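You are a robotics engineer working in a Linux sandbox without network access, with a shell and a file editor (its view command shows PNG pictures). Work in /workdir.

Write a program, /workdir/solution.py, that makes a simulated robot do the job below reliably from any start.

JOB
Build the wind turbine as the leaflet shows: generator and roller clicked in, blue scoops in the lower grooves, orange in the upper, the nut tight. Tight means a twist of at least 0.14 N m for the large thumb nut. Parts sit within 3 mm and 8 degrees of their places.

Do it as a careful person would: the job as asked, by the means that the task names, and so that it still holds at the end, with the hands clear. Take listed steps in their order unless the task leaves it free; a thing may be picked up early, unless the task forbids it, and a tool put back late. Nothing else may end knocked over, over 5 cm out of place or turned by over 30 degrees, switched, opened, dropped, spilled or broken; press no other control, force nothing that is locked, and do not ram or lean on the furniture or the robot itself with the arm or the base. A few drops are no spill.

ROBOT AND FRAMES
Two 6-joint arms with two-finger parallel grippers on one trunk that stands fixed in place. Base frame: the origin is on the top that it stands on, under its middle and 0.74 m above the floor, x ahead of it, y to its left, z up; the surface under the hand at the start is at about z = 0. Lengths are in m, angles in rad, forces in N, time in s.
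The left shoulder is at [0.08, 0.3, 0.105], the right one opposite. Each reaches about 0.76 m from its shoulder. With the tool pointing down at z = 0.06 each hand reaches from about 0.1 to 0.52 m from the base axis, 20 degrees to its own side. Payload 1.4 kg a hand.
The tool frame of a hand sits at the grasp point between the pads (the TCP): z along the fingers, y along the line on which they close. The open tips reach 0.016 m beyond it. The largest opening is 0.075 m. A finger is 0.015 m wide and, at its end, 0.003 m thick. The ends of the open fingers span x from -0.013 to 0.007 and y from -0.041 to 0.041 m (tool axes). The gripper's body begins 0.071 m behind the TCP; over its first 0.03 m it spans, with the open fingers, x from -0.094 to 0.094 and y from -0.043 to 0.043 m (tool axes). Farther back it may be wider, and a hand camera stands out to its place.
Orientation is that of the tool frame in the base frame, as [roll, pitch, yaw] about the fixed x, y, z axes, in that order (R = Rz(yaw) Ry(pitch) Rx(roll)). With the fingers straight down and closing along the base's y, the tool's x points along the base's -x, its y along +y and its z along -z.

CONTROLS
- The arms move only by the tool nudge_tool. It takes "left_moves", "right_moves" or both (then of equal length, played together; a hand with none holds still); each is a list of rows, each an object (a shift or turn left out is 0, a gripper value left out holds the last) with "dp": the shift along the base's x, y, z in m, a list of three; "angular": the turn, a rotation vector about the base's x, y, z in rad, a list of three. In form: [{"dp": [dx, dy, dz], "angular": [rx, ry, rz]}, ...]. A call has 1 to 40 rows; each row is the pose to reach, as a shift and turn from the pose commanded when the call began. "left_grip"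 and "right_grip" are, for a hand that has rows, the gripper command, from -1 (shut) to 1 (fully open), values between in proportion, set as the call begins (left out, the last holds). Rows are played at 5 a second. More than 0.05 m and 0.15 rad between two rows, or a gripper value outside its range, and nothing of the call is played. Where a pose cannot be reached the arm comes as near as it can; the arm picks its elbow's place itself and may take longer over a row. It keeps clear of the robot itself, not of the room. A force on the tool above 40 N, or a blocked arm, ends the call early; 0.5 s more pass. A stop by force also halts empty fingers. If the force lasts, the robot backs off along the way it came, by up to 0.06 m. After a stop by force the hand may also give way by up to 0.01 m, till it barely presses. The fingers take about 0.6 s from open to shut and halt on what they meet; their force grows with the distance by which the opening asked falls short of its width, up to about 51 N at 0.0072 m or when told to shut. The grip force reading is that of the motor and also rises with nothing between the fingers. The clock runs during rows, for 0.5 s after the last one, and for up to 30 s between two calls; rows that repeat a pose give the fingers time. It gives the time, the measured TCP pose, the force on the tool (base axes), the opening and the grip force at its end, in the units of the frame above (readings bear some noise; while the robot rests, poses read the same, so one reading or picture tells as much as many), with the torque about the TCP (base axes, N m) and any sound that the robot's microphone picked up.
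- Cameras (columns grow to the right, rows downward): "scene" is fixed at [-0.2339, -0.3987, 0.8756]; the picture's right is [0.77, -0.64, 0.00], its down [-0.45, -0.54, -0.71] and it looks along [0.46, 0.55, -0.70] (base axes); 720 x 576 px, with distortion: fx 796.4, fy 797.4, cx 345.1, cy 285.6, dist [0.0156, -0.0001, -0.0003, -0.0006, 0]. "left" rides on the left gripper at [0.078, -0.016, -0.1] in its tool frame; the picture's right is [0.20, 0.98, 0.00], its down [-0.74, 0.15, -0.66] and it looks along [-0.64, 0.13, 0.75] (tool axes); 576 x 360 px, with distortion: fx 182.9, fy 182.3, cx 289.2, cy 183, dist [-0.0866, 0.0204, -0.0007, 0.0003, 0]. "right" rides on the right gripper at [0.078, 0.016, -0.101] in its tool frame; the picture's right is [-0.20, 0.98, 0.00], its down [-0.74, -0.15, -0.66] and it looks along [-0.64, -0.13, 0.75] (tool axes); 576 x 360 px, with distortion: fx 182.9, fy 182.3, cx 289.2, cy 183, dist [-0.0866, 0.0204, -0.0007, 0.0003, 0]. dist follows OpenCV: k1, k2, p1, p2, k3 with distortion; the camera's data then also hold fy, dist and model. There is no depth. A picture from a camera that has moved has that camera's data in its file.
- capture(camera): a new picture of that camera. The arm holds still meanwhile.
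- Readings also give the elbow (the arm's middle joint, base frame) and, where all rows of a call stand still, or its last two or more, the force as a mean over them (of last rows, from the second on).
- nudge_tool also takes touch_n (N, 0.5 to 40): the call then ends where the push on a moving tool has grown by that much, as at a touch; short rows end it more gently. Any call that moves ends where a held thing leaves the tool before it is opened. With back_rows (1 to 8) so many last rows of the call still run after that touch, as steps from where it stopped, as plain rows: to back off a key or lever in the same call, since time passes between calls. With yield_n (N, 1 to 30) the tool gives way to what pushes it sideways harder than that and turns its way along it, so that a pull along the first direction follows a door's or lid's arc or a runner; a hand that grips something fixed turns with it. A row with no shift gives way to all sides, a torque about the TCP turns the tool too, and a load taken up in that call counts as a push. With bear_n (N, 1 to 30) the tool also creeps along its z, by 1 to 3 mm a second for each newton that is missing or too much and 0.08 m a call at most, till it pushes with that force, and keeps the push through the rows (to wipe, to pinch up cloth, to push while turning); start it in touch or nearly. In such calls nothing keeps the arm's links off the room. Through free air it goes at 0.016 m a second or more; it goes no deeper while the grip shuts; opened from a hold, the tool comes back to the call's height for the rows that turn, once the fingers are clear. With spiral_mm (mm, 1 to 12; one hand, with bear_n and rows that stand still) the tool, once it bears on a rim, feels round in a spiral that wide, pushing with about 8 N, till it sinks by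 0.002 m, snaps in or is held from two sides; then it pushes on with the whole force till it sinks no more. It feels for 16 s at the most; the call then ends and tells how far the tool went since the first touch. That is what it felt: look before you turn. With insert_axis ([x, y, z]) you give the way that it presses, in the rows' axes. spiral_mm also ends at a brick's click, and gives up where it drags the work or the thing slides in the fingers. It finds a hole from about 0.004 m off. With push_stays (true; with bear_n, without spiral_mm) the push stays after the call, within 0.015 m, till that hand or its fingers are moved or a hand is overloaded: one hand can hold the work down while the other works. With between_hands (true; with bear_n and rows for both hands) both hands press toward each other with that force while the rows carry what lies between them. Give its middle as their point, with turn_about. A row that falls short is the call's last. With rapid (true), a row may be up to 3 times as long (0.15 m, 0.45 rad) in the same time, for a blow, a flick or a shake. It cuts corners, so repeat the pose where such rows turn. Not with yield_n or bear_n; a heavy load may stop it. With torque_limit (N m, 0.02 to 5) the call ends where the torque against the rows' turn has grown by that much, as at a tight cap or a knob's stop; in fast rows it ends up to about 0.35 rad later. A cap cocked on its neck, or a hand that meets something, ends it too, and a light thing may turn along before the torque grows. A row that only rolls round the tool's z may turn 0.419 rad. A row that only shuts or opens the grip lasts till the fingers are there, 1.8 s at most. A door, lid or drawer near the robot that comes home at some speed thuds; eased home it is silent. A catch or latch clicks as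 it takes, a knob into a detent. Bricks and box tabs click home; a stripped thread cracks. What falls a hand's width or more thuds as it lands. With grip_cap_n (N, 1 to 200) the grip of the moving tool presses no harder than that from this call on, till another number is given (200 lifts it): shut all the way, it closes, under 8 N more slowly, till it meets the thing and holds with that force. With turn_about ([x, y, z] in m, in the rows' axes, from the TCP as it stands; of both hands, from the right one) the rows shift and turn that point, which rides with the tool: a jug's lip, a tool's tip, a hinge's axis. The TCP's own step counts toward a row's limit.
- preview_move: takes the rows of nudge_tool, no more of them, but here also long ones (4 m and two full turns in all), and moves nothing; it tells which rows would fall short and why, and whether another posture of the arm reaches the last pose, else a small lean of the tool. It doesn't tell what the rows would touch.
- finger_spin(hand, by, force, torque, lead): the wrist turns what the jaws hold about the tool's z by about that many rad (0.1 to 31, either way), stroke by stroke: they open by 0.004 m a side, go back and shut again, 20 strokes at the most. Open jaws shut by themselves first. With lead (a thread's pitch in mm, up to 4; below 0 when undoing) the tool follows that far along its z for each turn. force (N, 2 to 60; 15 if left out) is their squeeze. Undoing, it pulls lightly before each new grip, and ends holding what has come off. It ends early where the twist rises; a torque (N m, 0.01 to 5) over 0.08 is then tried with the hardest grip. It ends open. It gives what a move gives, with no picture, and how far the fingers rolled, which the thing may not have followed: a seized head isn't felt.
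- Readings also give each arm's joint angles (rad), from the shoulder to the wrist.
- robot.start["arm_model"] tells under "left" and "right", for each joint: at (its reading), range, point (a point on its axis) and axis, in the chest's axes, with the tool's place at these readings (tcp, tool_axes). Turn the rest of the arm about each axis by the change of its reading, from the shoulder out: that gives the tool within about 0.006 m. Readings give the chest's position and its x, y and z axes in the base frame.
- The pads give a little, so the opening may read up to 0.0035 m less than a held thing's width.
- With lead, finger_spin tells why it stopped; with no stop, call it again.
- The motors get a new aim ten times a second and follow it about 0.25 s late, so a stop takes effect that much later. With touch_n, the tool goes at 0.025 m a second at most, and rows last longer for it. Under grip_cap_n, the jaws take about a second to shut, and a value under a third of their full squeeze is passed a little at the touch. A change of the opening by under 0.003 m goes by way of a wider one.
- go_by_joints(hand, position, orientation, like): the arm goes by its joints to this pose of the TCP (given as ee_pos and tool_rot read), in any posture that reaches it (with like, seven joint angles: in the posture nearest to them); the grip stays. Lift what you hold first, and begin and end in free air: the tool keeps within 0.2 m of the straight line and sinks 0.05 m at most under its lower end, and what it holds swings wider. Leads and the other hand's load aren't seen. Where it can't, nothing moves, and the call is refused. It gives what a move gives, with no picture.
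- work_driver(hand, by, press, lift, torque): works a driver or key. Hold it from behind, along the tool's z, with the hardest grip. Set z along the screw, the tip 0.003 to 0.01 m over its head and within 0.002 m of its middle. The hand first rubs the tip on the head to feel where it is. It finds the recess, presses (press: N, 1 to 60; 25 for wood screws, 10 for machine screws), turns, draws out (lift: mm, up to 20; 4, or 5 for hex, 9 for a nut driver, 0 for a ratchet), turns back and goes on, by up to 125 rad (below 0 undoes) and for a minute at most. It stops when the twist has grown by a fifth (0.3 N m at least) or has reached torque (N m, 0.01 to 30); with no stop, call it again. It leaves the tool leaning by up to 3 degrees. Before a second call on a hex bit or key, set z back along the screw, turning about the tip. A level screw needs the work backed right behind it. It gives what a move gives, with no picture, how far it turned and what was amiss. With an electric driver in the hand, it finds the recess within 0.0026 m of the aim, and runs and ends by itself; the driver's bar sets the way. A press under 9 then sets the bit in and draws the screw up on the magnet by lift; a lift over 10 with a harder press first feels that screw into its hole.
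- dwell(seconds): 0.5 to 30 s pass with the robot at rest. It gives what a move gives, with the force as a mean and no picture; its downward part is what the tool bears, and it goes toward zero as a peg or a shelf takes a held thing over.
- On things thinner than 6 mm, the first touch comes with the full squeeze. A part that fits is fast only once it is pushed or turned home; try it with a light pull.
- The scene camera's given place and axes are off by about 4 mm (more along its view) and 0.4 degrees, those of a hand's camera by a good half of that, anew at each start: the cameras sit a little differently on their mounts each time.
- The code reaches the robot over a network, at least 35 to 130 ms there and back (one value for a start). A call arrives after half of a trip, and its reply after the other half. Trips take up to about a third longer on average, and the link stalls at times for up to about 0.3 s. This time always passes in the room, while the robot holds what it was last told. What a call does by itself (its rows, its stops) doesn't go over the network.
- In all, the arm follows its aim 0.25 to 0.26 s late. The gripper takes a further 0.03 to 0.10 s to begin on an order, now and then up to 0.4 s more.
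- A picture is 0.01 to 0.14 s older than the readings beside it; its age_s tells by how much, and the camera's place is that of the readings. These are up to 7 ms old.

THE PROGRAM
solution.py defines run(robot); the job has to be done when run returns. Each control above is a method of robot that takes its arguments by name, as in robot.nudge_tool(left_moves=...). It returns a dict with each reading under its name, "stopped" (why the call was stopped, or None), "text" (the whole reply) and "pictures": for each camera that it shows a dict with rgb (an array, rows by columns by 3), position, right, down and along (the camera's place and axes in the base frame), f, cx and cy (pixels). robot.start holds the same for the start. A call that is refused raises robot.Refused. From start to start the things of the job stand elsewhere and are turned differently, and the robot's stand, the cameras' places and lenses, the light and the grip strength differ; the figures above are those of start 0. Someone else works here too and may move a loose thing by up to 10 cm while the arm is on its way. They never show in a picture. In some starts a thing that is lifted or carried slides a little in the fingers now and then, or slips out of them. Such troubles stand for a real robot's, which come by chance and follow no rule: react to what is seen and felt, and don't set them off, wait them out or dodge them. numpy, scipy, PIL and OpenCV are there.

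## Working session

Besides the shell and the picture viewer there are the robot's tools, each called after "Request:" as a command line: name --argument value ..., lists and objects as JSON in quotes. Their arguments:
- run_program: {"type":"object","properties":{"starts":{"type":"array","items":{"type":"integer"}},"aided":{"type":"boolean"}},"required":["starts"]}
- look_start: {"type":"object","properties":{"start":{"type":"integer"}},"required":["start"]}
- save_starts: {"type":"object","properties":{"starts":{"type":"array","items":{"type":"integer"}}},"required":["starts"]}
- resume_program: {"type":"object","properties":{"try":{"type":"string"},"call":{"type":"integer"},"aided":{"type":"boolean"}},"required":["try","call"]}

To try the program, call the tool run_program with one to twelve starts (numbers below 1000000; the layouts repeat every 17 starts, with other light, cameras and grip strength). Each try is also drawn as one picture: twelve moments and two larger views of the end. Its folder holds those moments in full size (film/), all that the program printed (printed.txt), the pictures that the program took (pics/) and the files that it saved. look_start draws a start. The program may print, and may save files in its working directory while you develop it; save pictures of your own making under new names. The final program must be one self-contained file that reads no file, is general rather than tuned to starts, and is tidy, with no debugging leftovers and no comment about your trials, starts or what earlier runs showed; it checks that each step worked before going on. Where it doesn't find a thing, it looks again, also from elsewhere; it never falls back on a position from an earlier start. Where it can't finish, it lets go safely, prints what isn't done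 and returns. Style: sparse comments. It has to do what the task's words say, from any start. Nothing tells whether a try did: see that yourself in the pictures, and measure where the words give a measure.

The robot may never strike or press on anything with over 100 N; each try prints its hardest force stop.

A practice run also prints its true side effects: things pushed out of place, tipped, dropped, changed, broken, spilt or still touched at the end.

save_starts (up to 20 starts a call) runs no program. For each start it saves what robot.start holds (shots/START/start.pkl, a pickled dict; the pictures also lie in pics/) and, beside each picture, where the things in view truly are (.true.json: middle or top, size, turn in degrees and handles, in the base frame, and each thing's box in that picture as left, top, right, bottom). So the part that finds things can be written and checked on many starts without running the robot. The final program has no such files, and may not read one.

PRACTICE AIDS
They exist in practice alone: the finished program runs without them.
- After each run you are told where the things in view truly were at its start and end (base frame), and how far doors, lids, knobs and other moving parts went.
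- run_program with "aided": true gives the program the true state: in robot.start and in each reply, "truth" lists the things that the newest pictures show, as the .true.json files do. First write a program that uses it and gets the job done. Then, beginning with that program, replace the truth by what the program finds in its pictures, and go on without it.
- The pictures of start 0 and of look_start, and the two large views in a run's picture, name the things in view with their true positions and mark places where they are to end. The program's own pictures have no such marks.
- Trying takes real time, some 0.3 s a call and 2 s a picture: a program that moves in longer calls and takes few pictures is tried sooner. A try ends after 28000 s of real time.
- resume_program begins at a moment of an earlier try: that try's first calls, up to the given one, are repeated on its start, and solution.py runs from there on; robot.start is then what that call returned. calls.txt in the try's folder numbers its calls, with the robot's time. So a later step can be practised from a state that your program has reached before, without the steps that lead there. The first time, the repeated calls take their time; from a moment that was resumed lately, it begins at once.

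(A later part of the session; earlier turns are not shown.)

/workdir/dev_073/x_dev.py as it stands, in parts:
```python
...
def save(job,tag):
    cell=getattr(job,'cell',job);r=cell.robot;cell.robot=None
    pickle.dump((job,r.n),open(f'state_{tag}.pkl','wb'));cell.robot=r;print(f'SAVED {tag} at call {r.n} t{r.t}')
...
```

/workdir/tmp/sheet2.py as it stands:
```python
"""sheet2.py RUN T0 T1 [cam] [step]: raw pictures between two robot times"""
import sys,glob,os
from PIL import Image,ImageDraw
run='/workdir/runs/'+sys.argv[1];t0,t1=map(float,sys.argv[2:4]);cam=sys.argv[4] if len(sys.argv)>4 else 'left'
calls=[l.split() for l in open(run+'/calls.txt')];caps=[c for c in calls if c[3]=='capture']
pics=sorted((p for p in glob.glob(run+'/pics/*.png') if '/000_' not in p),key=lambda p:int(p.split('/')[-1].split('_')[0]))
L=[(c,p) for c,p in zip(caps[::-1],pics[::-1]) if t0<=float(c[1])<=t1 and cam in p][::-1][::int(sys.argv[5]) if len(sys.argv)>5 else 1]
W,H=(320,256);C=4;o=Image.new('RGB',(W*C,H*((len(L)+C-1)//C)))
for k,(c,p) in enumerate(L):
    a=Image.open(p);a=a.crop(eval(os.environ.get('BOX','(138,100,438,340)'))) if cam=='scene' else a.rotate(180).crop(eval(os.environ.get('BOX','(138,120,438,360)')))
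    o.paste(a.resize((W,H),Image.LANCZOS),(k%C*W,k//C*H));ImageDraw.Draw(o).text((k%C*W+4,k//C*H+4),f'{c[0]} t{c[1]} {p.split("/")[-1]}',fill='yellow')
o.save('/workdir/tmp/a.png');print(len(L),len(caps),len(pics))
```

Request:
run_program --starts '[244,245,246,247,248,249,250,251,252,253,254,255]'

```text
start 244: the program ran to its end; ended at 1069 s after 767 calls; force stops 0; side effects: none; picture: runs/074_start244/film.png
truly, at the start (base frame, m): ball bearing middle [0.366, -0.088, 0.004], turned -1.0 degrees; drive wheel middle [0.233, 0.041, 0.007], turned 48.0 degrees; rotor plate middle [0.458, 0.365, 0.028], turned 109.0 degrees; blue scoop middle [0.259, 0.329, 0.026], turned 103.0 degrees; blue scoop middle [0.237, 0.265, 0.026], turned 38.0 degrees; blue scoop middle [0.223, 0.153, 0.026], turned -127.0 degrees; rotor plate middle [0.473, 0.187, 0.028], turned -88.0 degrees; orange scoop middle [0.178, -0.149, 0.026], turned -68.0 degrees; orange scoop middle [0.469, 0.037, 0.026], turned 120.0 degrees; orange scoop middle [0.412, 0.012, 0.026], turned 79.0 degrees; rotor disc middle [0.181, 0.463, 0.007], turned 124.0 degrees; generator middle [0.176, 0.282, 0.018], turned -62.0 degrees; drive roller middle [0.309, 0.252, 0.006], turned -118.0 degrees; large thumb nut middle [0.41, -0.152, 0.008], turned 164.0 degrees; axle keeper middle [0.395, -0.32, 0.005], turned -90.0 degrees; axle keeper middle [0.395, -0.26, 0.005], turned -90.0 degrees
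truly, at the end (base frame, m): rotor plate middle [0.345, 0.175, 0.142], turned 88.0 degrees; blue scoop middle [0.354, 0.144, 0.087], turned -93.0 degrees; blue scoop middle [0.315, 0.183, 0.087], turned 149.0 degrees; rotor plate middle [0.345, 0.175, 0.086], turned -92.0 degrees; orange scoop middle [0.376, 0.167, 0.143], turned -32.0 degrees; orange scoop middle [0.323, 0.153, 0.143], turned -152.0 degrees; rotor disc middle [0.345, 0.175, 0.177], turned 33.0 degrees; generator middle [0.345, 0.14, 0.034], turned -159.0 degrees; drive roller middle [0.345, 0.14, 0.048], turned 92.0 degrees; large thumb nut middle [0.345, 0.175, 0.192], turned -83.0 degrees; roof panel middle [0.485, -0.688, 0.014], turned -90.0 degrees; buggy chassis middle [0.455, -0.51, 0.028], turned -90.0 degrees; wheel axle middle [0.285, -0.31, 0.022], turned -90.0 degrees; axle keeper middle [0.395, -0.32, 0.005], turned -90.0 degrees

start 245: the program ran to its end; ended at 1113 s after 802 calls; force stops 0; side effects: none; picture: runs/074_start245/film.png
truly, at the start (base frame, m): ball bearing middle [0.21, -0.041, 0.004], turned 156.0 degrees; drive wheel middle [0.215, 0.314, 0.007], turned 29.0 degrees; rotor plate middle [0.202, 0.055, 0.028], turned 88.0 degrees; blue scoop middle [0.461, -0.098, 0.026], turned -180.0 degrees; blue scoop middle [0.145, -0.205, 0.026], turned 165.0 degrees; blue scoop middle [0.414, -0.174, 0.026], turned -62.0 degrees; rotor plate middle [0.446, 0.337, 0.028], turned -70.0 degrees; orange scoop middle [0.306, -0.023, 0.026], turned -118.0 degrees; orange scoop middle [0.26, -0.08, 0.026], turned 162.0 degrees; orange scoop middle [0.399, -0.116, 0.026], turned -112.0 degrees; rotor disc middle [0.23, 0.498, 0.007], turned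 46.0 degrees; generator middle [0.403, -0.044, 0.018], turned 19.0 degrees; drive roller middle [0.283, -0.161, 0.006], turned -69.0 degrees; large thumb nut middle [0.429, 0.011, 0.008], turned 53.0 degrees; axle keeper middle [0.395, -0.31, 0.005], turned -90.0 degrees; bumper middle [0.395, -0.255, 0.007], turned -90.0 degrees
truly, at the end (base frame, m): rotor plate middle [0.345, 0.125, 0.142], turned 90.0 degrees; blue scoop middle [0.315, 0.133, 0.087], turned 150.0 degrees; blue scoop middle [0.355, 0.095, 0.087], turned -93.0 degrees; rotor plate middle [0.345, 0.125, 0.086], turned -90.0 degrees; orange scoop middle [0.324, 0.102, 0.143], turned -151.0 degrees; orange scoop middle [0.336, 0.155, 0.143], turned 90.0 degrees; rotor disc middle [0.345, 0.125, 0.177], turned -44.0 degrees; generator middle [0.345, 0.09, 0.034], turned 19.0 degrees; large thumb nut middle [0.345, 0.125, 0.192], turned 83.0 degrees; buggy chassis middle [0.455, -0.56, 0.028], turned -90.0 degrees; roof panel middle [0.485, -0.738, 0.014], turned -90.0 degrees; wheel axle middle [0.285, -0.36, 0.022], turned -90.0 degrees; axle keeper middle [0.395, -0.37, 0.005], turned -90.0 degrees; wheel axle middle [0.285, -0.28, 0.022], turned -90.0 degrees

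start 246: the program ran to its end; ended at 1156 s after 829 calls; force stops 0; side effects: none; picture: runs/074_start246/film.png
truly, at the start (base frame, m): ball bearing middle [0.466, 0.047, 0.004], turned -176.0 degrees; drive wheel middle [0.2, 0.172, 0.007], turned -72.0 degrees; rotor plate middle [0.427, 0.401, 0.028], turned -154.0 degrees; blue scoop middle [0.202, -0.145, 0.026], turned 13.0 degrees; blue scoop middle [0.173, 0.102, 0.026], turned 101.0 degrees; blue scoop middle [0.262, -0.064, 0.026], turned -81.0 degrees; rotor plate middle [0.479, 0.254, 0.028], turned -89.0 degrees; orange scoop middle [0.274, 0.225, 0.026], turned 162.0 degrees; orange scoop middle [0.279, 0.051, 0.026], turned -86.0 degrees; orange scoop middle [0.553, -0.094, 0.026], turned 75.0 degrees; rotor disc middle [0.26, 0.584, 0.007], turned 95.0 degrees; generator middle [0.219, 0.271, 0.018], turned -64.0 degrees; drive roller middle [0.434, -0.032, 0.006], turned 81.0 degrees; large thumb nut middle [0.373, 0.057, 0.008], turned -9.0 degrees; axle keeper middle [0.395, -0.27, 0.005], turned -90.0 degrees; axle keeper middle [0.395, -0.21, 0.005], turned -90.0 degrees
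truly, at the end (base frame, m): rotor plate middle [0.345, 0.225, 0.086], turned 145.0 degrees; blue scoop middle [0.352, 0.194, 0.087], turned -96.0 degrees; blue scoop middle [0.315, 0.235, 0.087], turned 145.0 degrees; rotor plate middle [0.345, 0.225, 0.142], turned -154.0 degrees; orange scoop middle [0.323, 0.204, 0.143], turned -153.0 degrees; orange scoop middle [0.375, 0.216, 0.143], turned -34.0 degrees; orange scoop middle [0.338, 0.255, 0.143], turned 86.0 degrees; rotor disc middle [0.345, 0.225, 0.177], turned 15.0 degrees; generator middle [0.345, 0.19, 0.034], turned -148.0 degrees; drive roller middle [0.345, 0.19, 0.048], turned -8.0 degrees; large thumb nut middle [0.345, 0.225, 0.192], turned 67.0 degrees; roof panel middle [0.485, -0.638, 0.014], turned -90.0 degrees; buggy chassis middle [0.455, -0.46, 0.028], turned -90.0 degrees
Trying again: the plate slipped out of the fingers.

start 247: the program ran to its end; ended at 1260 s after 926 calls; force stops 0; side effects: none; picture: runs/074_start247/film.png
truly, at the start (base frame, m): ball bearing middle [0.045, -0.144, 0.004], turned -17.0 degrees; drive wheel middle [0.301, 0.207, 0.007], turned 81.0 degrees; rotor plate middle [0.201, -0.018, 0.028], turned -133.0 degrees; blue scoop middle [0.184, -0.154, 0.026], turned -151.0 degrees; blue scoop middle [0.43, 0.15, 0.026], turned 175.0 degrees; blue scoop middle [0.371, -0.174, 0.026], turned -178.0 degrees; rotor plate middle [0.471, 0.041, 0.028], turned -95.0 degrees; orange scoop middle [0.431, -0.159, 0.026], turned -163.0 degrees; orange scoop middle [0.324, -0.267, 0.026], turned 76.0 degrees; rotor disc middle [0.462, 0.359, 0.007], turned 175.0 degrees; generator middle [0.203, 0.192, 0.018], turned -117.0 degrees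; drive roller middle [0.447, -0.216, 0.006], turned 164.0 degrees; large thumb nut middle [0.355, -0.078, 0.008], turned 43.0 degrees; bumper middle [0.395, -0.305, 0.007], turned -90.0 degrees; axle keeper middle [0.395, -0.36, 0.005], turned -90.0 degrees; solar battery middle [0.471, -0.318, 0.011], turned 90.0 degrees
truly, at the end (base frame, m): rotor plate middle [0.345, 0.075, 0.142], turned -151.0 degrees; blue scoop middle [0.353, 0.045, 0.087], turned -90.0 degrees; blue scoop middle [0.314, 0.083, 0.087], turned 147.0 degrees; rotor plate middle [0.345, 0.075, 0.086], turned -91.0 degrees; orange scoop middle [0.376, 0.067, 0.143], turned -29.0 degrees; orange scoop middle [0.324, 0.052, 0.143], turned -152.0 degrees; orange scoop middle [0.336, 0.104, 0.143], turned 89.0 degrees; rotor disc middle [0.345, 0.075, 0.177], turned 132.0 degrees; generator middle [0.345, 0.04, 0.034], turned -165.0 degrees; large thumb nut middle [0.345, 0.075, 0.192], turned 97.0 degrees; wheel axle middle [0.285, -0.41, 0.022], turned -90.0 degrees; buggy chassis middle [0.455, -0.61, 0.028], turned -90.0 degrees; axle keeper middle [0.395, -0.42, 0.005], turned -90.0 degrees; wheel axle middle [0.285, -0.33, 0.022], turned -90.0 degrees; roof panel middle [0.485, -0.788, 0.014], turned -90.0 degrees; axle keeper middle [0.395, -0.36, 0.005], turned -90.0 degrees

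start 248: the program ran to its end; ended at 1059 s after 785 calls; force stops 0; side effects: none; picture: runs/074_start248/film.png
truly, at the start (base frame, m): ball bearing middle [0.043, 0.074, 0.004], turned 162.0 degrees; drive wheel middle [0.216, 0.35, 0.007], turned -20.0 degrees; rotor plate middle [0.359, 0.274, 0.028], turned -18.0 degrees; blue scoop middle [0.419, -0.044, 0.026], turned 16.0 degrees; blue scoop middle [0.264, -0.007, 0.026], turned 111.0 degrees; blue scoop middle [0.305, -0.087, 0.026], turned -70.0 degrees; rotor plate middle [0.154, 0.062, 0.028], turned 143.0 degrees; orange scoop middle [0.391, -0.167, 0.026], turned 158.0 degrees; orange scoop middle [0.203, 0.191, 0.026], turned -178.0 degrees; orange scoop middle [0.276, -0.168, 0.026], turned -106.0 degrees; rotor disc middle [0.337, 0.47, 0.007], turned 152.0 degrees; generator middle [0.254, -0.097, 0.018], turned -101.0 degrees; drive roller middle [0.453, -0.089, 0.006], turned -58.0 degrees; large thumb nut middle [0.398, 0.117, 0.008], turned 33.0 degrees; solar battery middle [0.421, -0.268, 0.011], turned 90.0 degrees; axle keeper middle [0.345, -0.31, 0.005], turned -90.0 degrees
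truly, at the end (base frame, m): rotor plate middle [0.295, 0.125, 0.142], turned -33.0 degrees; blue scoop middle [0.265, 0.133, 0.087], turned 149.0 degrees; blue scoop middle [0.303, 0.094, 0.087], turned -94.0 degrees; rotor plate middle [0.295, 0.125, 0.086], turned 148.0 degrees; orange scoop middle [0.273, 0.103, 0.143], turned -153.0 degrees; orange scoop middle [0.288, 0.155, 0.143], turned 87.0 degrees; rotor disc middle [0.295, 0.125, 0.177], turned 83.0 degrees; generator middle [0.295, 0.09, 0.034], turned 7.0 degrees; large thumb nut middle [0.295, 0.125, 0.192], turned 133.0 degrees; buggy chassis middle [0.405, -0.56, 0.028], turned -90.0 degrees; roof panel middle [0.435, -0.738, 0.014], turned -90.0 degrees; wheel axle middle [0.235, -0.36, 0.022], turned -90.0 degrees; axle keeper middle [0.345, -0.37, 0.005], turned -90.0 degrees; wheel axle middle [0.235, -0.28, 0.022], turned -90.0 degrees; buggy leaflet middle [0.594, -0.56, 0.133], turned -90.0 degrees; axle keeper middle [0.345, -0.31, 0.005], turned -90.0 degrees

start 249: the program ran to its end; ended at 1302 s after 967 calls; force stops 0; side effects: none; picture: runs/074_start249/film.png
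truly, at the start (base frame, m): ball bearing middle [0.168, -0.128, 0.004], turned -171.0 degrees; drive wheel middle [0.468, 0.233, 0.007], turned -30.0 degrees; rotor plate middle [0.292, 0.331, 0.028], turned -81.0 degrees; blue scoop middle [0.433, -0.004, 0.026], turned 94.0 degrees; blue scoop middle [0.274, 0.179, 0.026], turned 147.0 degrees; blue scoop middle [0.22, -0.049, 0.026], turned -76.0 degrees; rotor plate middle [0.449, 0.122, 0.028], turned 4.0 degrees; orange scoop middle [0.299, -0.016, 0.026], turned 34.0 degrees; orange scoop middle [0.391, 0.237, 0.026], turned -16.0 degrees; orange scoop middle [0.37, -0.146, 0.026], turned 36.0 degrees; rotor disc middle [0.388, 0.508, 0.007], turned -139.0 degrees; generator middle [0.322, 0.043, 0.018], turned 35.0 degrees; drive roller middle [0.246, 0.063, 0.006], turned 169.0 degrees; large thumb nut middle [0.21, 0.234, 0.008], turned 124.0 degrees; axle keeper middle [0.395, -0.32, 0.005], turned -90.0 degrees; axle keeper middle [0.395, -0.26, 0.005], turned -90.0 degrees
truly, at the end (base frame, m): rotor plate middle [0.345, 0.175, 0.142], turned -149.0 degrees; blue scoop middle [0.315, 0.181, 0.087], turned 152.0 degrees; blue scoop middle [0.354, 0.145, 0.087], turned -89.0 degrees; rotor plate middle [0.345, 0.175, 0.086], turned 31.0 degrees; orange scoop middle [0.324, 0.152, 0.143], turned -150.0 degrees; rotor disc middle [0.345, 0.175, 0.177], turned 169.0 degrees; generator middle [0.345, 0.14, 0.034], turned 95.0 degrees; large thumb nut middle [0.345, 0.175, 0.192], turned -146.0 degrees; roof panel middle [0.485, -0.688, 0.014], turned -90.0 degrees; buggy chassis middle [0.455, -0.51, 0.028], turned -90.0 degrees; wheel axle middle [0.285, -0.31, 0.022], turned -90.0 degrees;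 axle keeper middle [0.395, -0.32, 0.005], turned -90.0 degrees; wheel axle middle [0.285, -0.23, 0.022], turned -90.0 degrees

start 250: the program ran to its end; ended at 1080 s after 773 calls; force stops 0; side effects: none; picture: runs/074_start250/film.png
truly, at the start (base frame, m): ball bearing middle [0.157, 0.087, 0.004], turned -126.0 degrees; drive wheel middle [0.193, 0.208, 0.007], turned -169.0 degrees; rotor plate middle [0.437, 0.386, 0.028], turned -51.0 degrees; blue scoop middle [0.209, 0.053, 0.026], turned -97.0 degrees; blue scoop middle [0.394, -0.016, 0.026], turned 95.0 degrees; blue scoop middle [0.409, -0.094, 0.026], turned 96.0 degrees; rotor plate middle [0.476, 0.19, 0.028], turned -89.0 degrees; orange scoop middle [0.347, 0.047, 0.026], turned -40.0 degrees; orange scoop middle [0.499, 0.032, 0.026], turned 163.0 degrees; orange scoop middle [0.201, -0.099, 0.026], turned 34.0 degrees; rotor disc middle [0.277, 0.539, 0.007], turned -2.0 degrees; generator middle [0.332, -0.014, 0.018], turned -165.0 degrees; drive roller middle [0.08, 0.034, 0.006], turned -80.0 degrees; large thumb nut middle [0.313, -0.107, 0.008], turned -164.0 degrees; axle keeper middle [0.395, -0.32, 0.005], turned -90.0 degrees; axle keeper middle [0.395, -0.26, 0.005], turned -90.0 degrees
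truly, at the end (base frame, m): rotor plate middle [0.345, 0.175, 0.142], turned -32.0 degrees; blue scoop middle [0.356, 0.146, 0.087], turned -88.0 degrees; blue scoop middle [0.314, 0.181, 0.087], turned 153.0 degrees; rotor plate middle [0.345, 0.175, 0.086], turned -87.0 degrees; orange scoop middle [0.376, 0.166, 0.143], turned -32.0 degrees; orange scoop middle [0.324, 0.153, 0.143], turned -152.0 degrees; orange scoop middle [0.338, 0.205, 0.143], turned 88.0 degrees; rotor disc middle [0.345, 0.175, 0.177], turned -70.0 degrees; generator middle [0.345, 0.14, 0.034], turned -81.0 degrees; large thumb nut middle [0.345, 0.175, 0.192], turned -100.0 degrees; roof panel middle [0.485, -0.688, 0.014], turned -90.0 degrees; buggy chassis middle [0.455, -0.51, 0.028], turned -90.0 degrees; axle keeper middle [0.395, -0.32, 0.005], turned -90.0 degrees
Trying again: the fingers missed the bearing.

start 251: the program ran to its end; ended at 1189 s after 849 calls; force stops 0; side effects: none; picture: runs/074_start251/film.png
truly, at the start (base frame, m): ball bearing middle [0.393, 0.048, 0.004], turned -120.0 degrees; drive wheel middle [0.162, 0.321, 0.007], turned 36.0 degrees; rotor plate middle [0.416, 0.316, 0.028], turned -100.0 degrees; blue scoop middle [0.12, -0.093, 0.026], turned -34.0 degrees; blue scoop middle [0.315, 0.289, 0.026], turned 88.0 degrees; blue scoop middle [0.397, -0.071, 0.026], turned 16.0 degrees; rotor plate middle [0.463, 0.159, 0.028], turned 149.0 degrees; orange scoop middle [0.493, -0.142, 0.026], turned 133.0 degrees; orange scoop middle [0.249, -0.022, 0.026], turned 80.0 degrees; orange scoop middle [0.311, 0.003, 0.026], turned -64.0 degrees; rotor disc middle [0.45, 0.509, 0.007], turned -24.0 degrees;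 generator middle [0.221, 0.129, 0.018], turned 176.0 degrees; drive roller middle [0.338, -0.074, 0.006], turned -144.0 degrees; large thumb nut middle [0.241, 0.251, 0.008], turned -105.0 degrees; axle keeper middle [0.395, -0.32, 0.005], turned -90.0 degrees; axle keeper middle [0.395, -0.26, 0.005], turned -90.0 degrees
truly, at the end (base frame, m): rotor plate middle [0.345, 0.175, 0.086], turned -89.0 degrees; blue scoop middle [0.355, 0.145, 0.087], turned -89.0 degrees; blue scoop middle [0.314, 0.182, 0.087], turned 149.0 degrees; rotor plate middle [0.345, 0.175, 0.142], turned 91.0 degrees; orange scoop middle [0.325, 0.152, 0.143], turned -150.0 degrees; rotor disc middle [0.345, 0.175, 0.177], turned -79.0 degrees; generator middle [0.345, 0.14, 0.034], turned 176.0 degrees; large thumb nut middle [0.345, 0.175, 0.192], turned 173.0 degrees; roof panel middle [0.485, -0.688, 0.014], turned -90.0 degrees; buggy chassis middle [0.455, -0.51, 0.028], turned -90.0 degrees; wheel axle middle [0.285, -0.31, 0.022], turned -90.0 degrees; axle keeper middle [0.395, -0.32, 0.005], turned -90.0 degrees
Trying again: the nut is not where it was.

start 252: the program ran to its end; ended at 1072 s after 796 calls; force stops 0; side effects: none; picture: runs/074_start252/film.png
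truly, at the start (base frame, m): ball bearing middle [0.418, -0.199, 0.004], turned -91.0 degrees; drive wheel middle [0.239, 0.244, 0.007], turned 17.0 degrees; rotor plate middle [0.413, 0.257, 0.028], turned -92.0 degrees; blue scoop middle [0.076, -0.03, 0.026], turned -94.0 degrees; blue scoop middle [0.131, -0.001, 0.026], turned -60.0 degrees; blue scoop middle [0.232, -0.066, 0.026], turned -56.0 degrees; rotor plate middle [0.421, 0.119, 0.028], turned -90.0 degrees; orange scoop middle [0.336, -0.106, 0.026], turned -120.0 degrees; orange scoop middle [0.222, 0.05, 0.026], turned -149.0 degrees; orange scoop middle [0.204, 0.128, 0.026], turned 99.0 degrees; rotor disc middle [0.222, 0.364, 0.007], turned 26.0 degrees; generator middle [0.07, 0.077, 0.018], turned -138.0 degrees; drive roller middle [0.155, 0.212, 0.006], turned 68.0 degrees; large thumb nut middle [0.434, -0.077, 0.008], turned 84.0 degrees; solar battery middle [0.421, -0.268, 0.011], turned 90.0 degrees; axle keeper middle [0.345, -0.31, 0.005], turned -90.0 degrees
truly, at the end (base frame, m): rotor plate middle [0.295, 0.125, 0.142], turned -152.0 degrees; blue scoop middle [0.306, 0.095, 0.087], turned -89.0 degrees; blue scoop middle [0.265, 0.131, 0.087], turned 152.0 degrees; rotor plate middle [0.295, 0.125, 0.086], turned -88.0 degrees; orange scoop middle [0.273, 0.102, 0.143], turned -153.0 degrees; orange scoop middle [0.287, 0.155, 0.143], turned 88.0 degrees; rotor disc middle [0.295, 0.125, 0.177], turned -55.0 degrees; generator middle [0.295, 0.09, 0.034], turned -139.0 degrees; large thumb nut middle [0.295, 0.125, 0.192], turned 125.0 degrees; buggy chassis middle [0.405, -0.56, 0.028], turned -90.0 degrees; roof panel middle [0.435, -0.738, 0.014], turned -90.0 degrees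; wheel axle middle [0.235, -0.36, 0.022], turned -90.0 degrees; axle keeper middle [0.345, -0.37, 0.005], turned -90.0 degrees; wheel axle middle [0.235, -0.28, 0.022], turned -90.0 degrees; buggy leaflet middle [0.594, -0.56, 0.133], turned -90.0 degrees; axle keeper middle [0.345, -0.31, 0.005], turned -90.0 degrees

start 253: the program ran to its end; ended at 1217 s after 850 calls; force stops 0; side effects: none; picture: runs/074_start253/film.png
truly, at the start (base frame, m): ball bearing middle [0.3, 0.137, 0.004], turned 80.0 degrees; drive wheel middle [0.231, 0.145, 0.007], turned -42.0 degrees; rotor plate middle [0.397, 0.545, 0.028], turned 98.0 degrees; blue scoop middle [0.621, 0.004, 0.026], turned 168.0 degrees; blue scoop middle [0.407, 0.054, 0.026], turned 68.0 degrees; blue scoop middle [0.248, 0.248, 0.026], turned 162.0 degrees; rotor plate middle [0.468, 0.295, 0.028], turned -66.0 degrees; orange scoop middle [0.162, 0.28, 0.026], turned -37.0 degrees; orange scoop middle [0.259, 0.346, 0.026], turned 114.0 degrees; orange scoop middle [0.513, 0.086, 0.026], turned -106.0 degrees; rotor disc middle [0.177, 0.465, 0.007], turned 164.0 degrees; generator middle [0.161, 0.334, 0.018], turned -68.0 degrees; drive roller middle [0.371, -0.011, 0.006], turned -159.0 degrees; large thumb nut middle [0.346, 0.076, 0.008], turned 60.0 degrees; axle keeper middle [0.395, -0.22, 0.005], turned -90.0 degrees; buggy chassis middle [0.455, -0.41, 0.028], turned -90.0 degrees
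truly, at the end (base frame, m): rotor plate middle [0.345, 0.275, 0.086], turned 32.0 degrees; blue scoop middle [0.315, 0.281, 0.087], turned 152.0 degrees; blue scoop middle [0.356, 0.245, 0.087], turned -90.0 degrees; rotor plate middle [0.345, 0.275, 0.142], turned -28.0 degrees; orange scoop middle [0.325, 0.251, 0.143], turned -150.0 degrees; rotor disc middle [0.345, 0.275, 0.177], turned 75.0 degrees; generator middle [0.345, 0.24, 0.034], turned -164.0 degrees; large thumb nut middle [0.345, 0.275, 0.192], turned 140.0 degrees; roof panel middle [0.485, -0.588, 0.014], turned -90.0 degrees; panel rest middle [0.485, -0.588, 0.006], turned -90.0 degrees; buggy chassis middle [0.455, -0.41, 0.028], turned -90.0 degrees
Trying again: the plate slipped out of the fingers.

start 254: the program ran to its end; ended at 1075 s after 764 calls; force stops 0; side effects: none; picture: runs/074_start254/film.png
truly, at the start (base frame, m): ball bearing middle [0.208, 0.478, 0.004], turned -49.0 degrees; drive wheel middle [0.44, 0.743, 0.007], turned -159.0 degrees; rotor plate middle [0.438, 0.615, 0.028], turned -87.0 degrees; blue scoop middle [0.366, 0.33, 0.026], turned -96.0 degrees; blue scoop middle [0.292, 0.329, 0.026], turned -30.0 degrees; blue scoop middle [0.444, 0.318, 0.026], turned -82.0 degrees; rotor plate middle [0.48, 0.49, 0.028], turned -87.0 degrees; orange scoop middle [0.307, 0.378, 0.026], turned 29.0 degrees; orange scoop middle [0.269, 0.217, 0.026], turned 30.0 degrees; orange scoop middle [0.431, 0.166, 0.026], turned -49.0 degrees; rotor disc middle [0.168, 0.655, 0.007], turned -27.0 degrees; generator middle [0.161, 0.381, 0.018], turned -114.0 degrees; drive roller middle [0.133, 0.165, 0.006], turned 36.0 degrees; large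 thumb nut middle [0.331, 0.227, 0.008], turned 137.0 degrees; buggy chassis middle [0.455, -0.21, 0.028], turned -90.0 degrees; roof panel middle [0.485, -0.388, 0.014], turned -90.0 degrees
truly, at the end (base frame, m): rotor plate middle [0.345, 0.475, 0.142], turned -148.0 degrees; blue scoop middle [0.356, 0.446, 0.087], turned -88.0 degrees; blue scoop middle [0.314, 0.481, 0.087], turned 153.0 degrees; rotor plate middle [0.345, 0.475, 0.086], turned -88.0 degrees; orange scoop middle [0.325, 0.452, 0.143], turned -150.0 degrees; orange scoop middle [0.376, 0.469, 0.143], turned -29.0 degrees; rotor disc middle [0.345, 0.475, 0.177], turned -69.0 degrees; generator middle [0.345, 0.44, 0.034], turned -138.0 degrees; drive roller middle [0.345, 0.44, 0.048], turned 2.0 degrees; large thumb nut middle [0.345, 0.475, 0.192], turned -131.0 degrees; roof panel middle [0.485, -0.388, 0.014], turned -90.0 degrees

start 255: the program ran to its end; ended at 1112 s after 795 calls; force stops 0; side effects: none; picture: runs/074_start255/film.png
truly, at the start (base frame, m): ball bearing middle [0.45, -0.047, 0.004], turned 93.0 degrees; drive wheel middle [0.209, 0.466, 0.007], turned 172.0 degrees; rotor plate middle [0.353, 0.29, 0.028], turned -89.0 degrees; blue scoop middle [0.123, 0.179, 0.026], turned 180.0 degrees; blue scoop middle [0.508, -0.01, 0.026], turned -128.0 degrees; blue scoop middle [0.228, 0.006, 0.026], turned -135.0 degrees; rotor plate middle [0.48, 0.13, 0.028], turned -90.0 degrees; orange scoop middle [0.305, -0.071, 0.026], turned -134.0 degrees; orange scoop middle [0.196, 0.068, 0.026], turned 14.0 degrees; orange scoop middle [0.222, 0.123, 0.026], turned -55.0 degrees; rotor disc middle [0.428, 0.466, 0.007], turned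 -172.0 degrees; generator middle [0.313, -0.178, 0.018], turned -62.0 degrees; drive roller middle [0.16, -0.009, 0.006], turned -71.0 degrees; large thumb nut middle [0.438, 0.007, 0.008], turned -77.0 degrees; axle keeper middle [0.395, -0.31, 0.005], turned -90.0 degrees; bumper middle [0.395, -0.255, 0.007], turned -90.0 degrees
truly, at the end (base frame, m): rotor plate middle [0.345, 0.125, 0.142], turned -151.0 degrees; blue scoop middle [0.353, 0.095, 0.087], turned -93.0 degrees; blue scoop middle [0.314, 0.133, 0.087], turned 148.0 degrees; rotor plate middle [0.345, 0.125, 0.086], turned -91.0 degrees; orange scoop middle [0.324, 0.103, 0.143], turned -152.0 degrees; orange scoop middle [0.376, 0.117, 0.143], turned -31.0 degrees; rotor disc middle [0.345, 0.125, 0.177], turned 145.0 degrees; generator middle [0.345, 0.09, 0.034], turned -27.0 degrees; large thumb nut middle [0.345, 0.125, 0.192], turned -41.0 degrees; buggy chassis middle [0.455, -0.56, 0.028], turned -90.0 degrees; roof panel middle [0.485, -0.738, 0.014], turned -90.0 degrees
Trying again: the orange is not where it was.
```

```bash
cd /workdir && cat tmp/mont.py; ls runs/074_start244/film; python3 - <<'E'
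import glob
from PIL import Image,ImageDraw
o=Image.new('RGB',(320*4,300*3))
for k,s in enumerate(range(244,256)):
    ps=sorted(glob.glob(f'/workdir/runs/074_start{s}/pics/*_left.png'),key=lambda p:int(p.split('/')[-1].split('_')[0]))
    a=Image.open(ps[-1]).rotate(180).crop((168,135,408,360)).resize((320,300),Image.LANCZOS)
    o.paste(a,(k%4*320,k//4*300));ImageDraw.Draw(o).text((k%4*320+4,k//4*300+4),str(s),fill='yellow')
o.save('/workdir/tmp/a.png')
E
```

```text
import sys,glob
from PIL import Image,ImageDraw
run=sorted(glob.glob(f'/workdir/runs/{sys.argv[1]}*'))[0];ns=sys.argv[2:];C=min(len(ns),3)
have=[int(f[-10:-6]) for f in glob.glob(run+'/v*_h.jpg')];S=420
o=Image.new('RGB',(S*C,S*((len(ns)+2)//3)))
for k,n in enumerate(ns):
    n=min(have,key=lambda h:abs(h-int(n)))
    a=Image.open(f'{run}/v{n:04d}_h.jpg');o.paste(a.crop((390,260,770,640)).resize((S,S),Image.LANCZOS),(k%3*S,k//3*S));ImageDraw.Draw(o).text((k%3*S+4,k//3*S+4),str(n),fill='yellow')
o.save('/workdir/tmp/a.png')
00_0s.png
01_61s.png
02_132s.png
03_252s.png
04_357s.png
05_436s.png
06_577s.png
07_660s.png
08_729s.png
09_818s.png
10_959s.png
11_1069s.png
```

View /workdir/tmp/a.png

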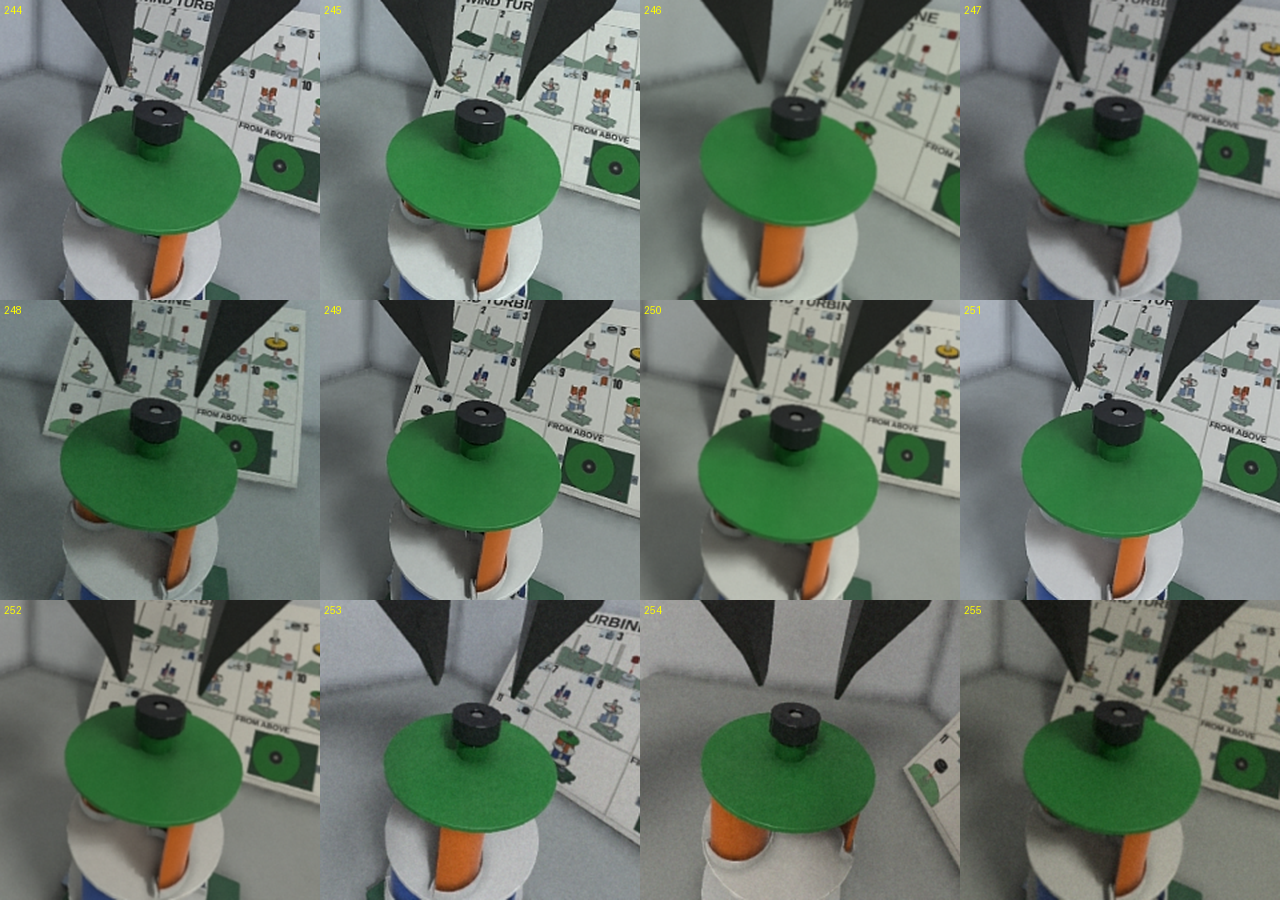

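```bash
cd /workdir && python3 - <<'E'
import glob
from PIL import Image,ImageDraw
W,H=450,400
o=Image.new('RGB',(W*4,H*3))
for k,s in enumerate(range(244,256)):
    p=sorted(glob.glob(f'/workdir/runs/074_start{s}/film/11_*.png'))[-1]
    a=Image.open(p); w,h=a.size
    a=a.crop((int(w*.1),int(h*.1),int(w*.9),int(h*.99))).resize((W,H),Image.LANCZOS)
    o.paste(a,(k%4*W,k//4*H));ImageDraw.Draw(o).text((k%4*W+4,k//4*H+4),str(s),fill='yellow')
o.save('/workdir/tmp/a.png');print(w,h)
E
```

```text
640 400
```

View /workdir/tmp/a.png

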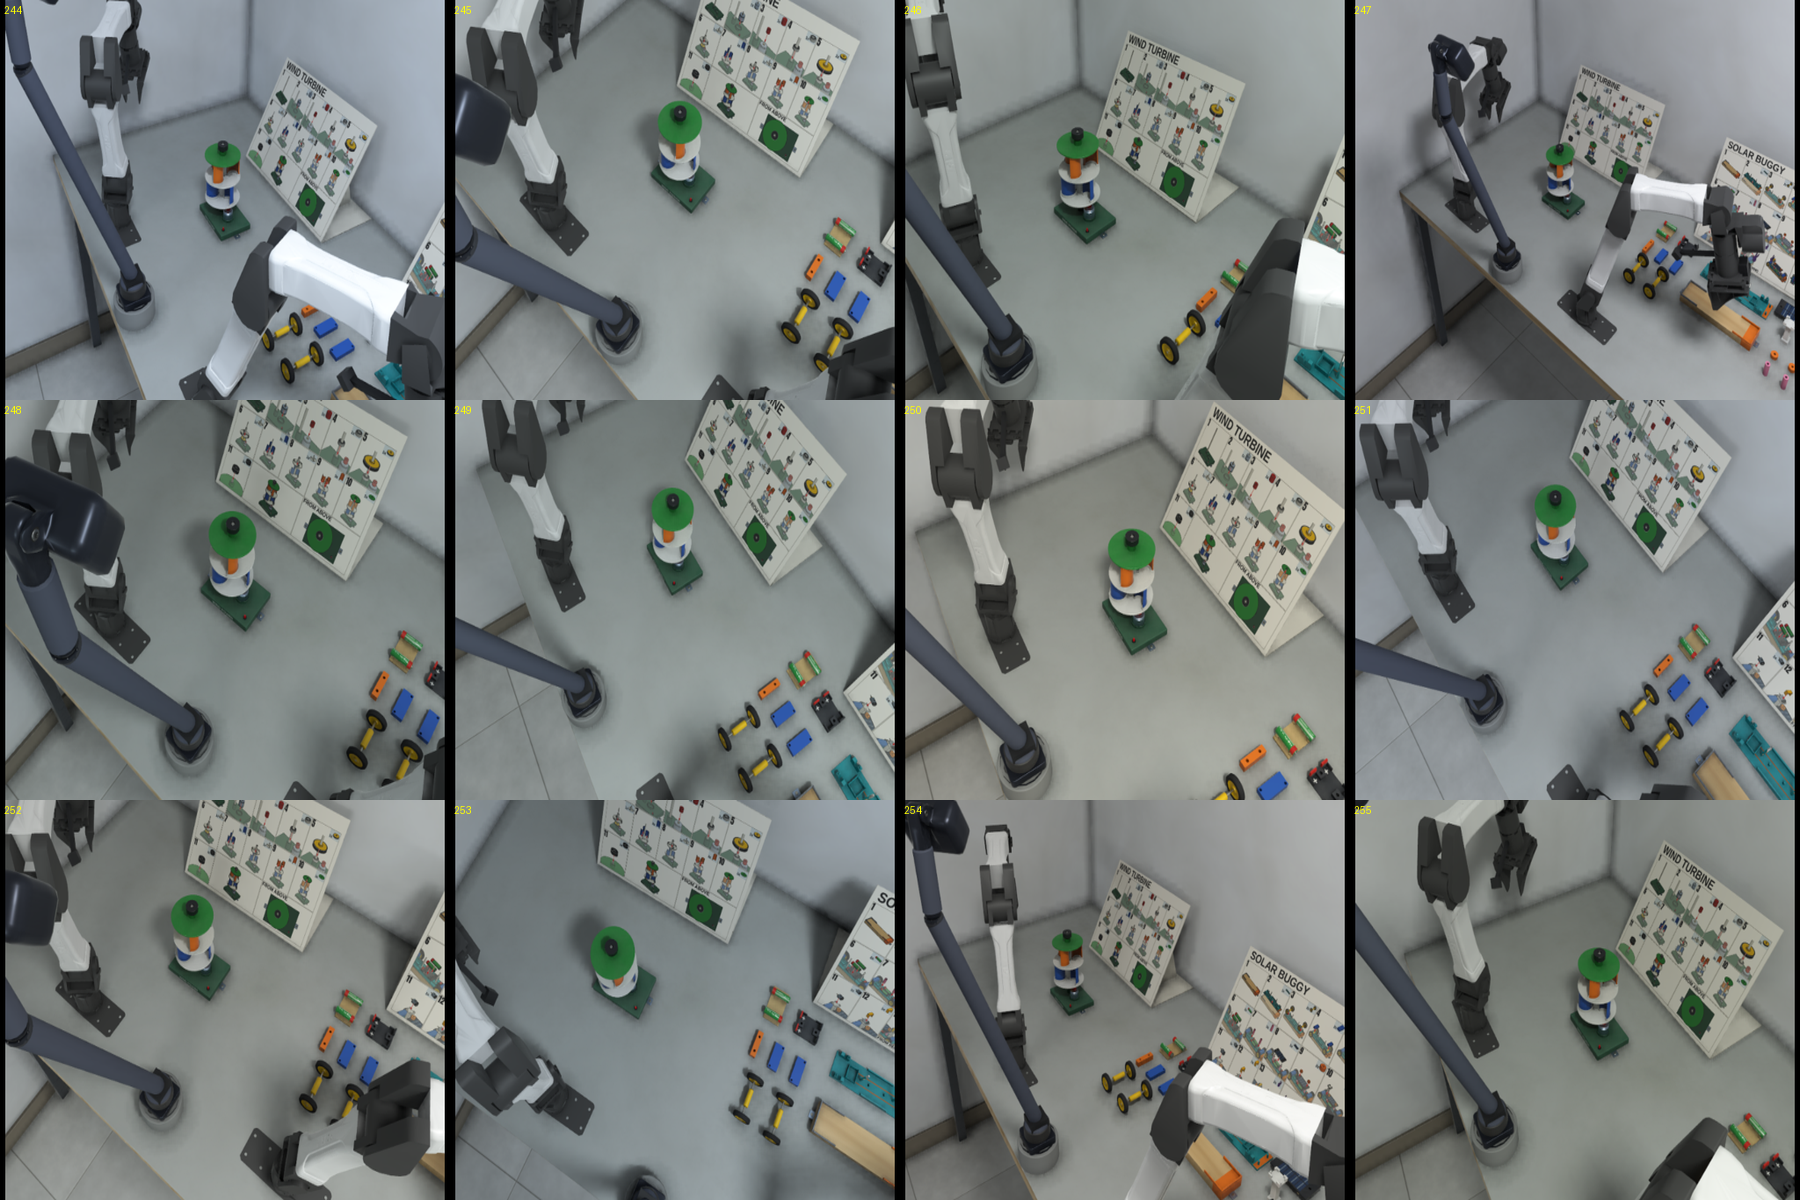

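```bash
cd /workdir && python3 tmp/sheet2.py 074_start250 125 200 left 1 && cp tmp/a.png tmp/b250.png && python3 tmp/sheet2.py 073_start237 125 215 left 1 && cp tmp/a.png tmp/b237.png; awk '{print $2}' runs/074_start246/calls.txt | tail -1; ls runs/074_start246/film runs/074_start253/film runs/073_start237/film
```

```text
10 164 164
11 171 171
1155.7
runs/073_start237/film:
00_0s.png
01_70s.png
02_152s.png
03_286s.png
04_383s.png
05_506s.png
06_645s.png
07_716s.png
08_811s.png
09_881s.png
10_1057s.png
11_1207s.png

runs/074_start246/film:
00_0s.png
01_64s.png
02_151s.png
03_251s.png
04_339s.png
05_460s.png
06_622s.png
07_714s.png
08_782s.png
09_831s.png
10_995s.png
11_1156s.png

runs/074_start253/film:
00_0s.png
01_74s.png
02_162s.png
03_295s.png
04_385s.png
05_487s.png
06_669s.png
07_741s.png
08_823s.png
09_892s.png
10_1069s.png
11_1217s.png
```

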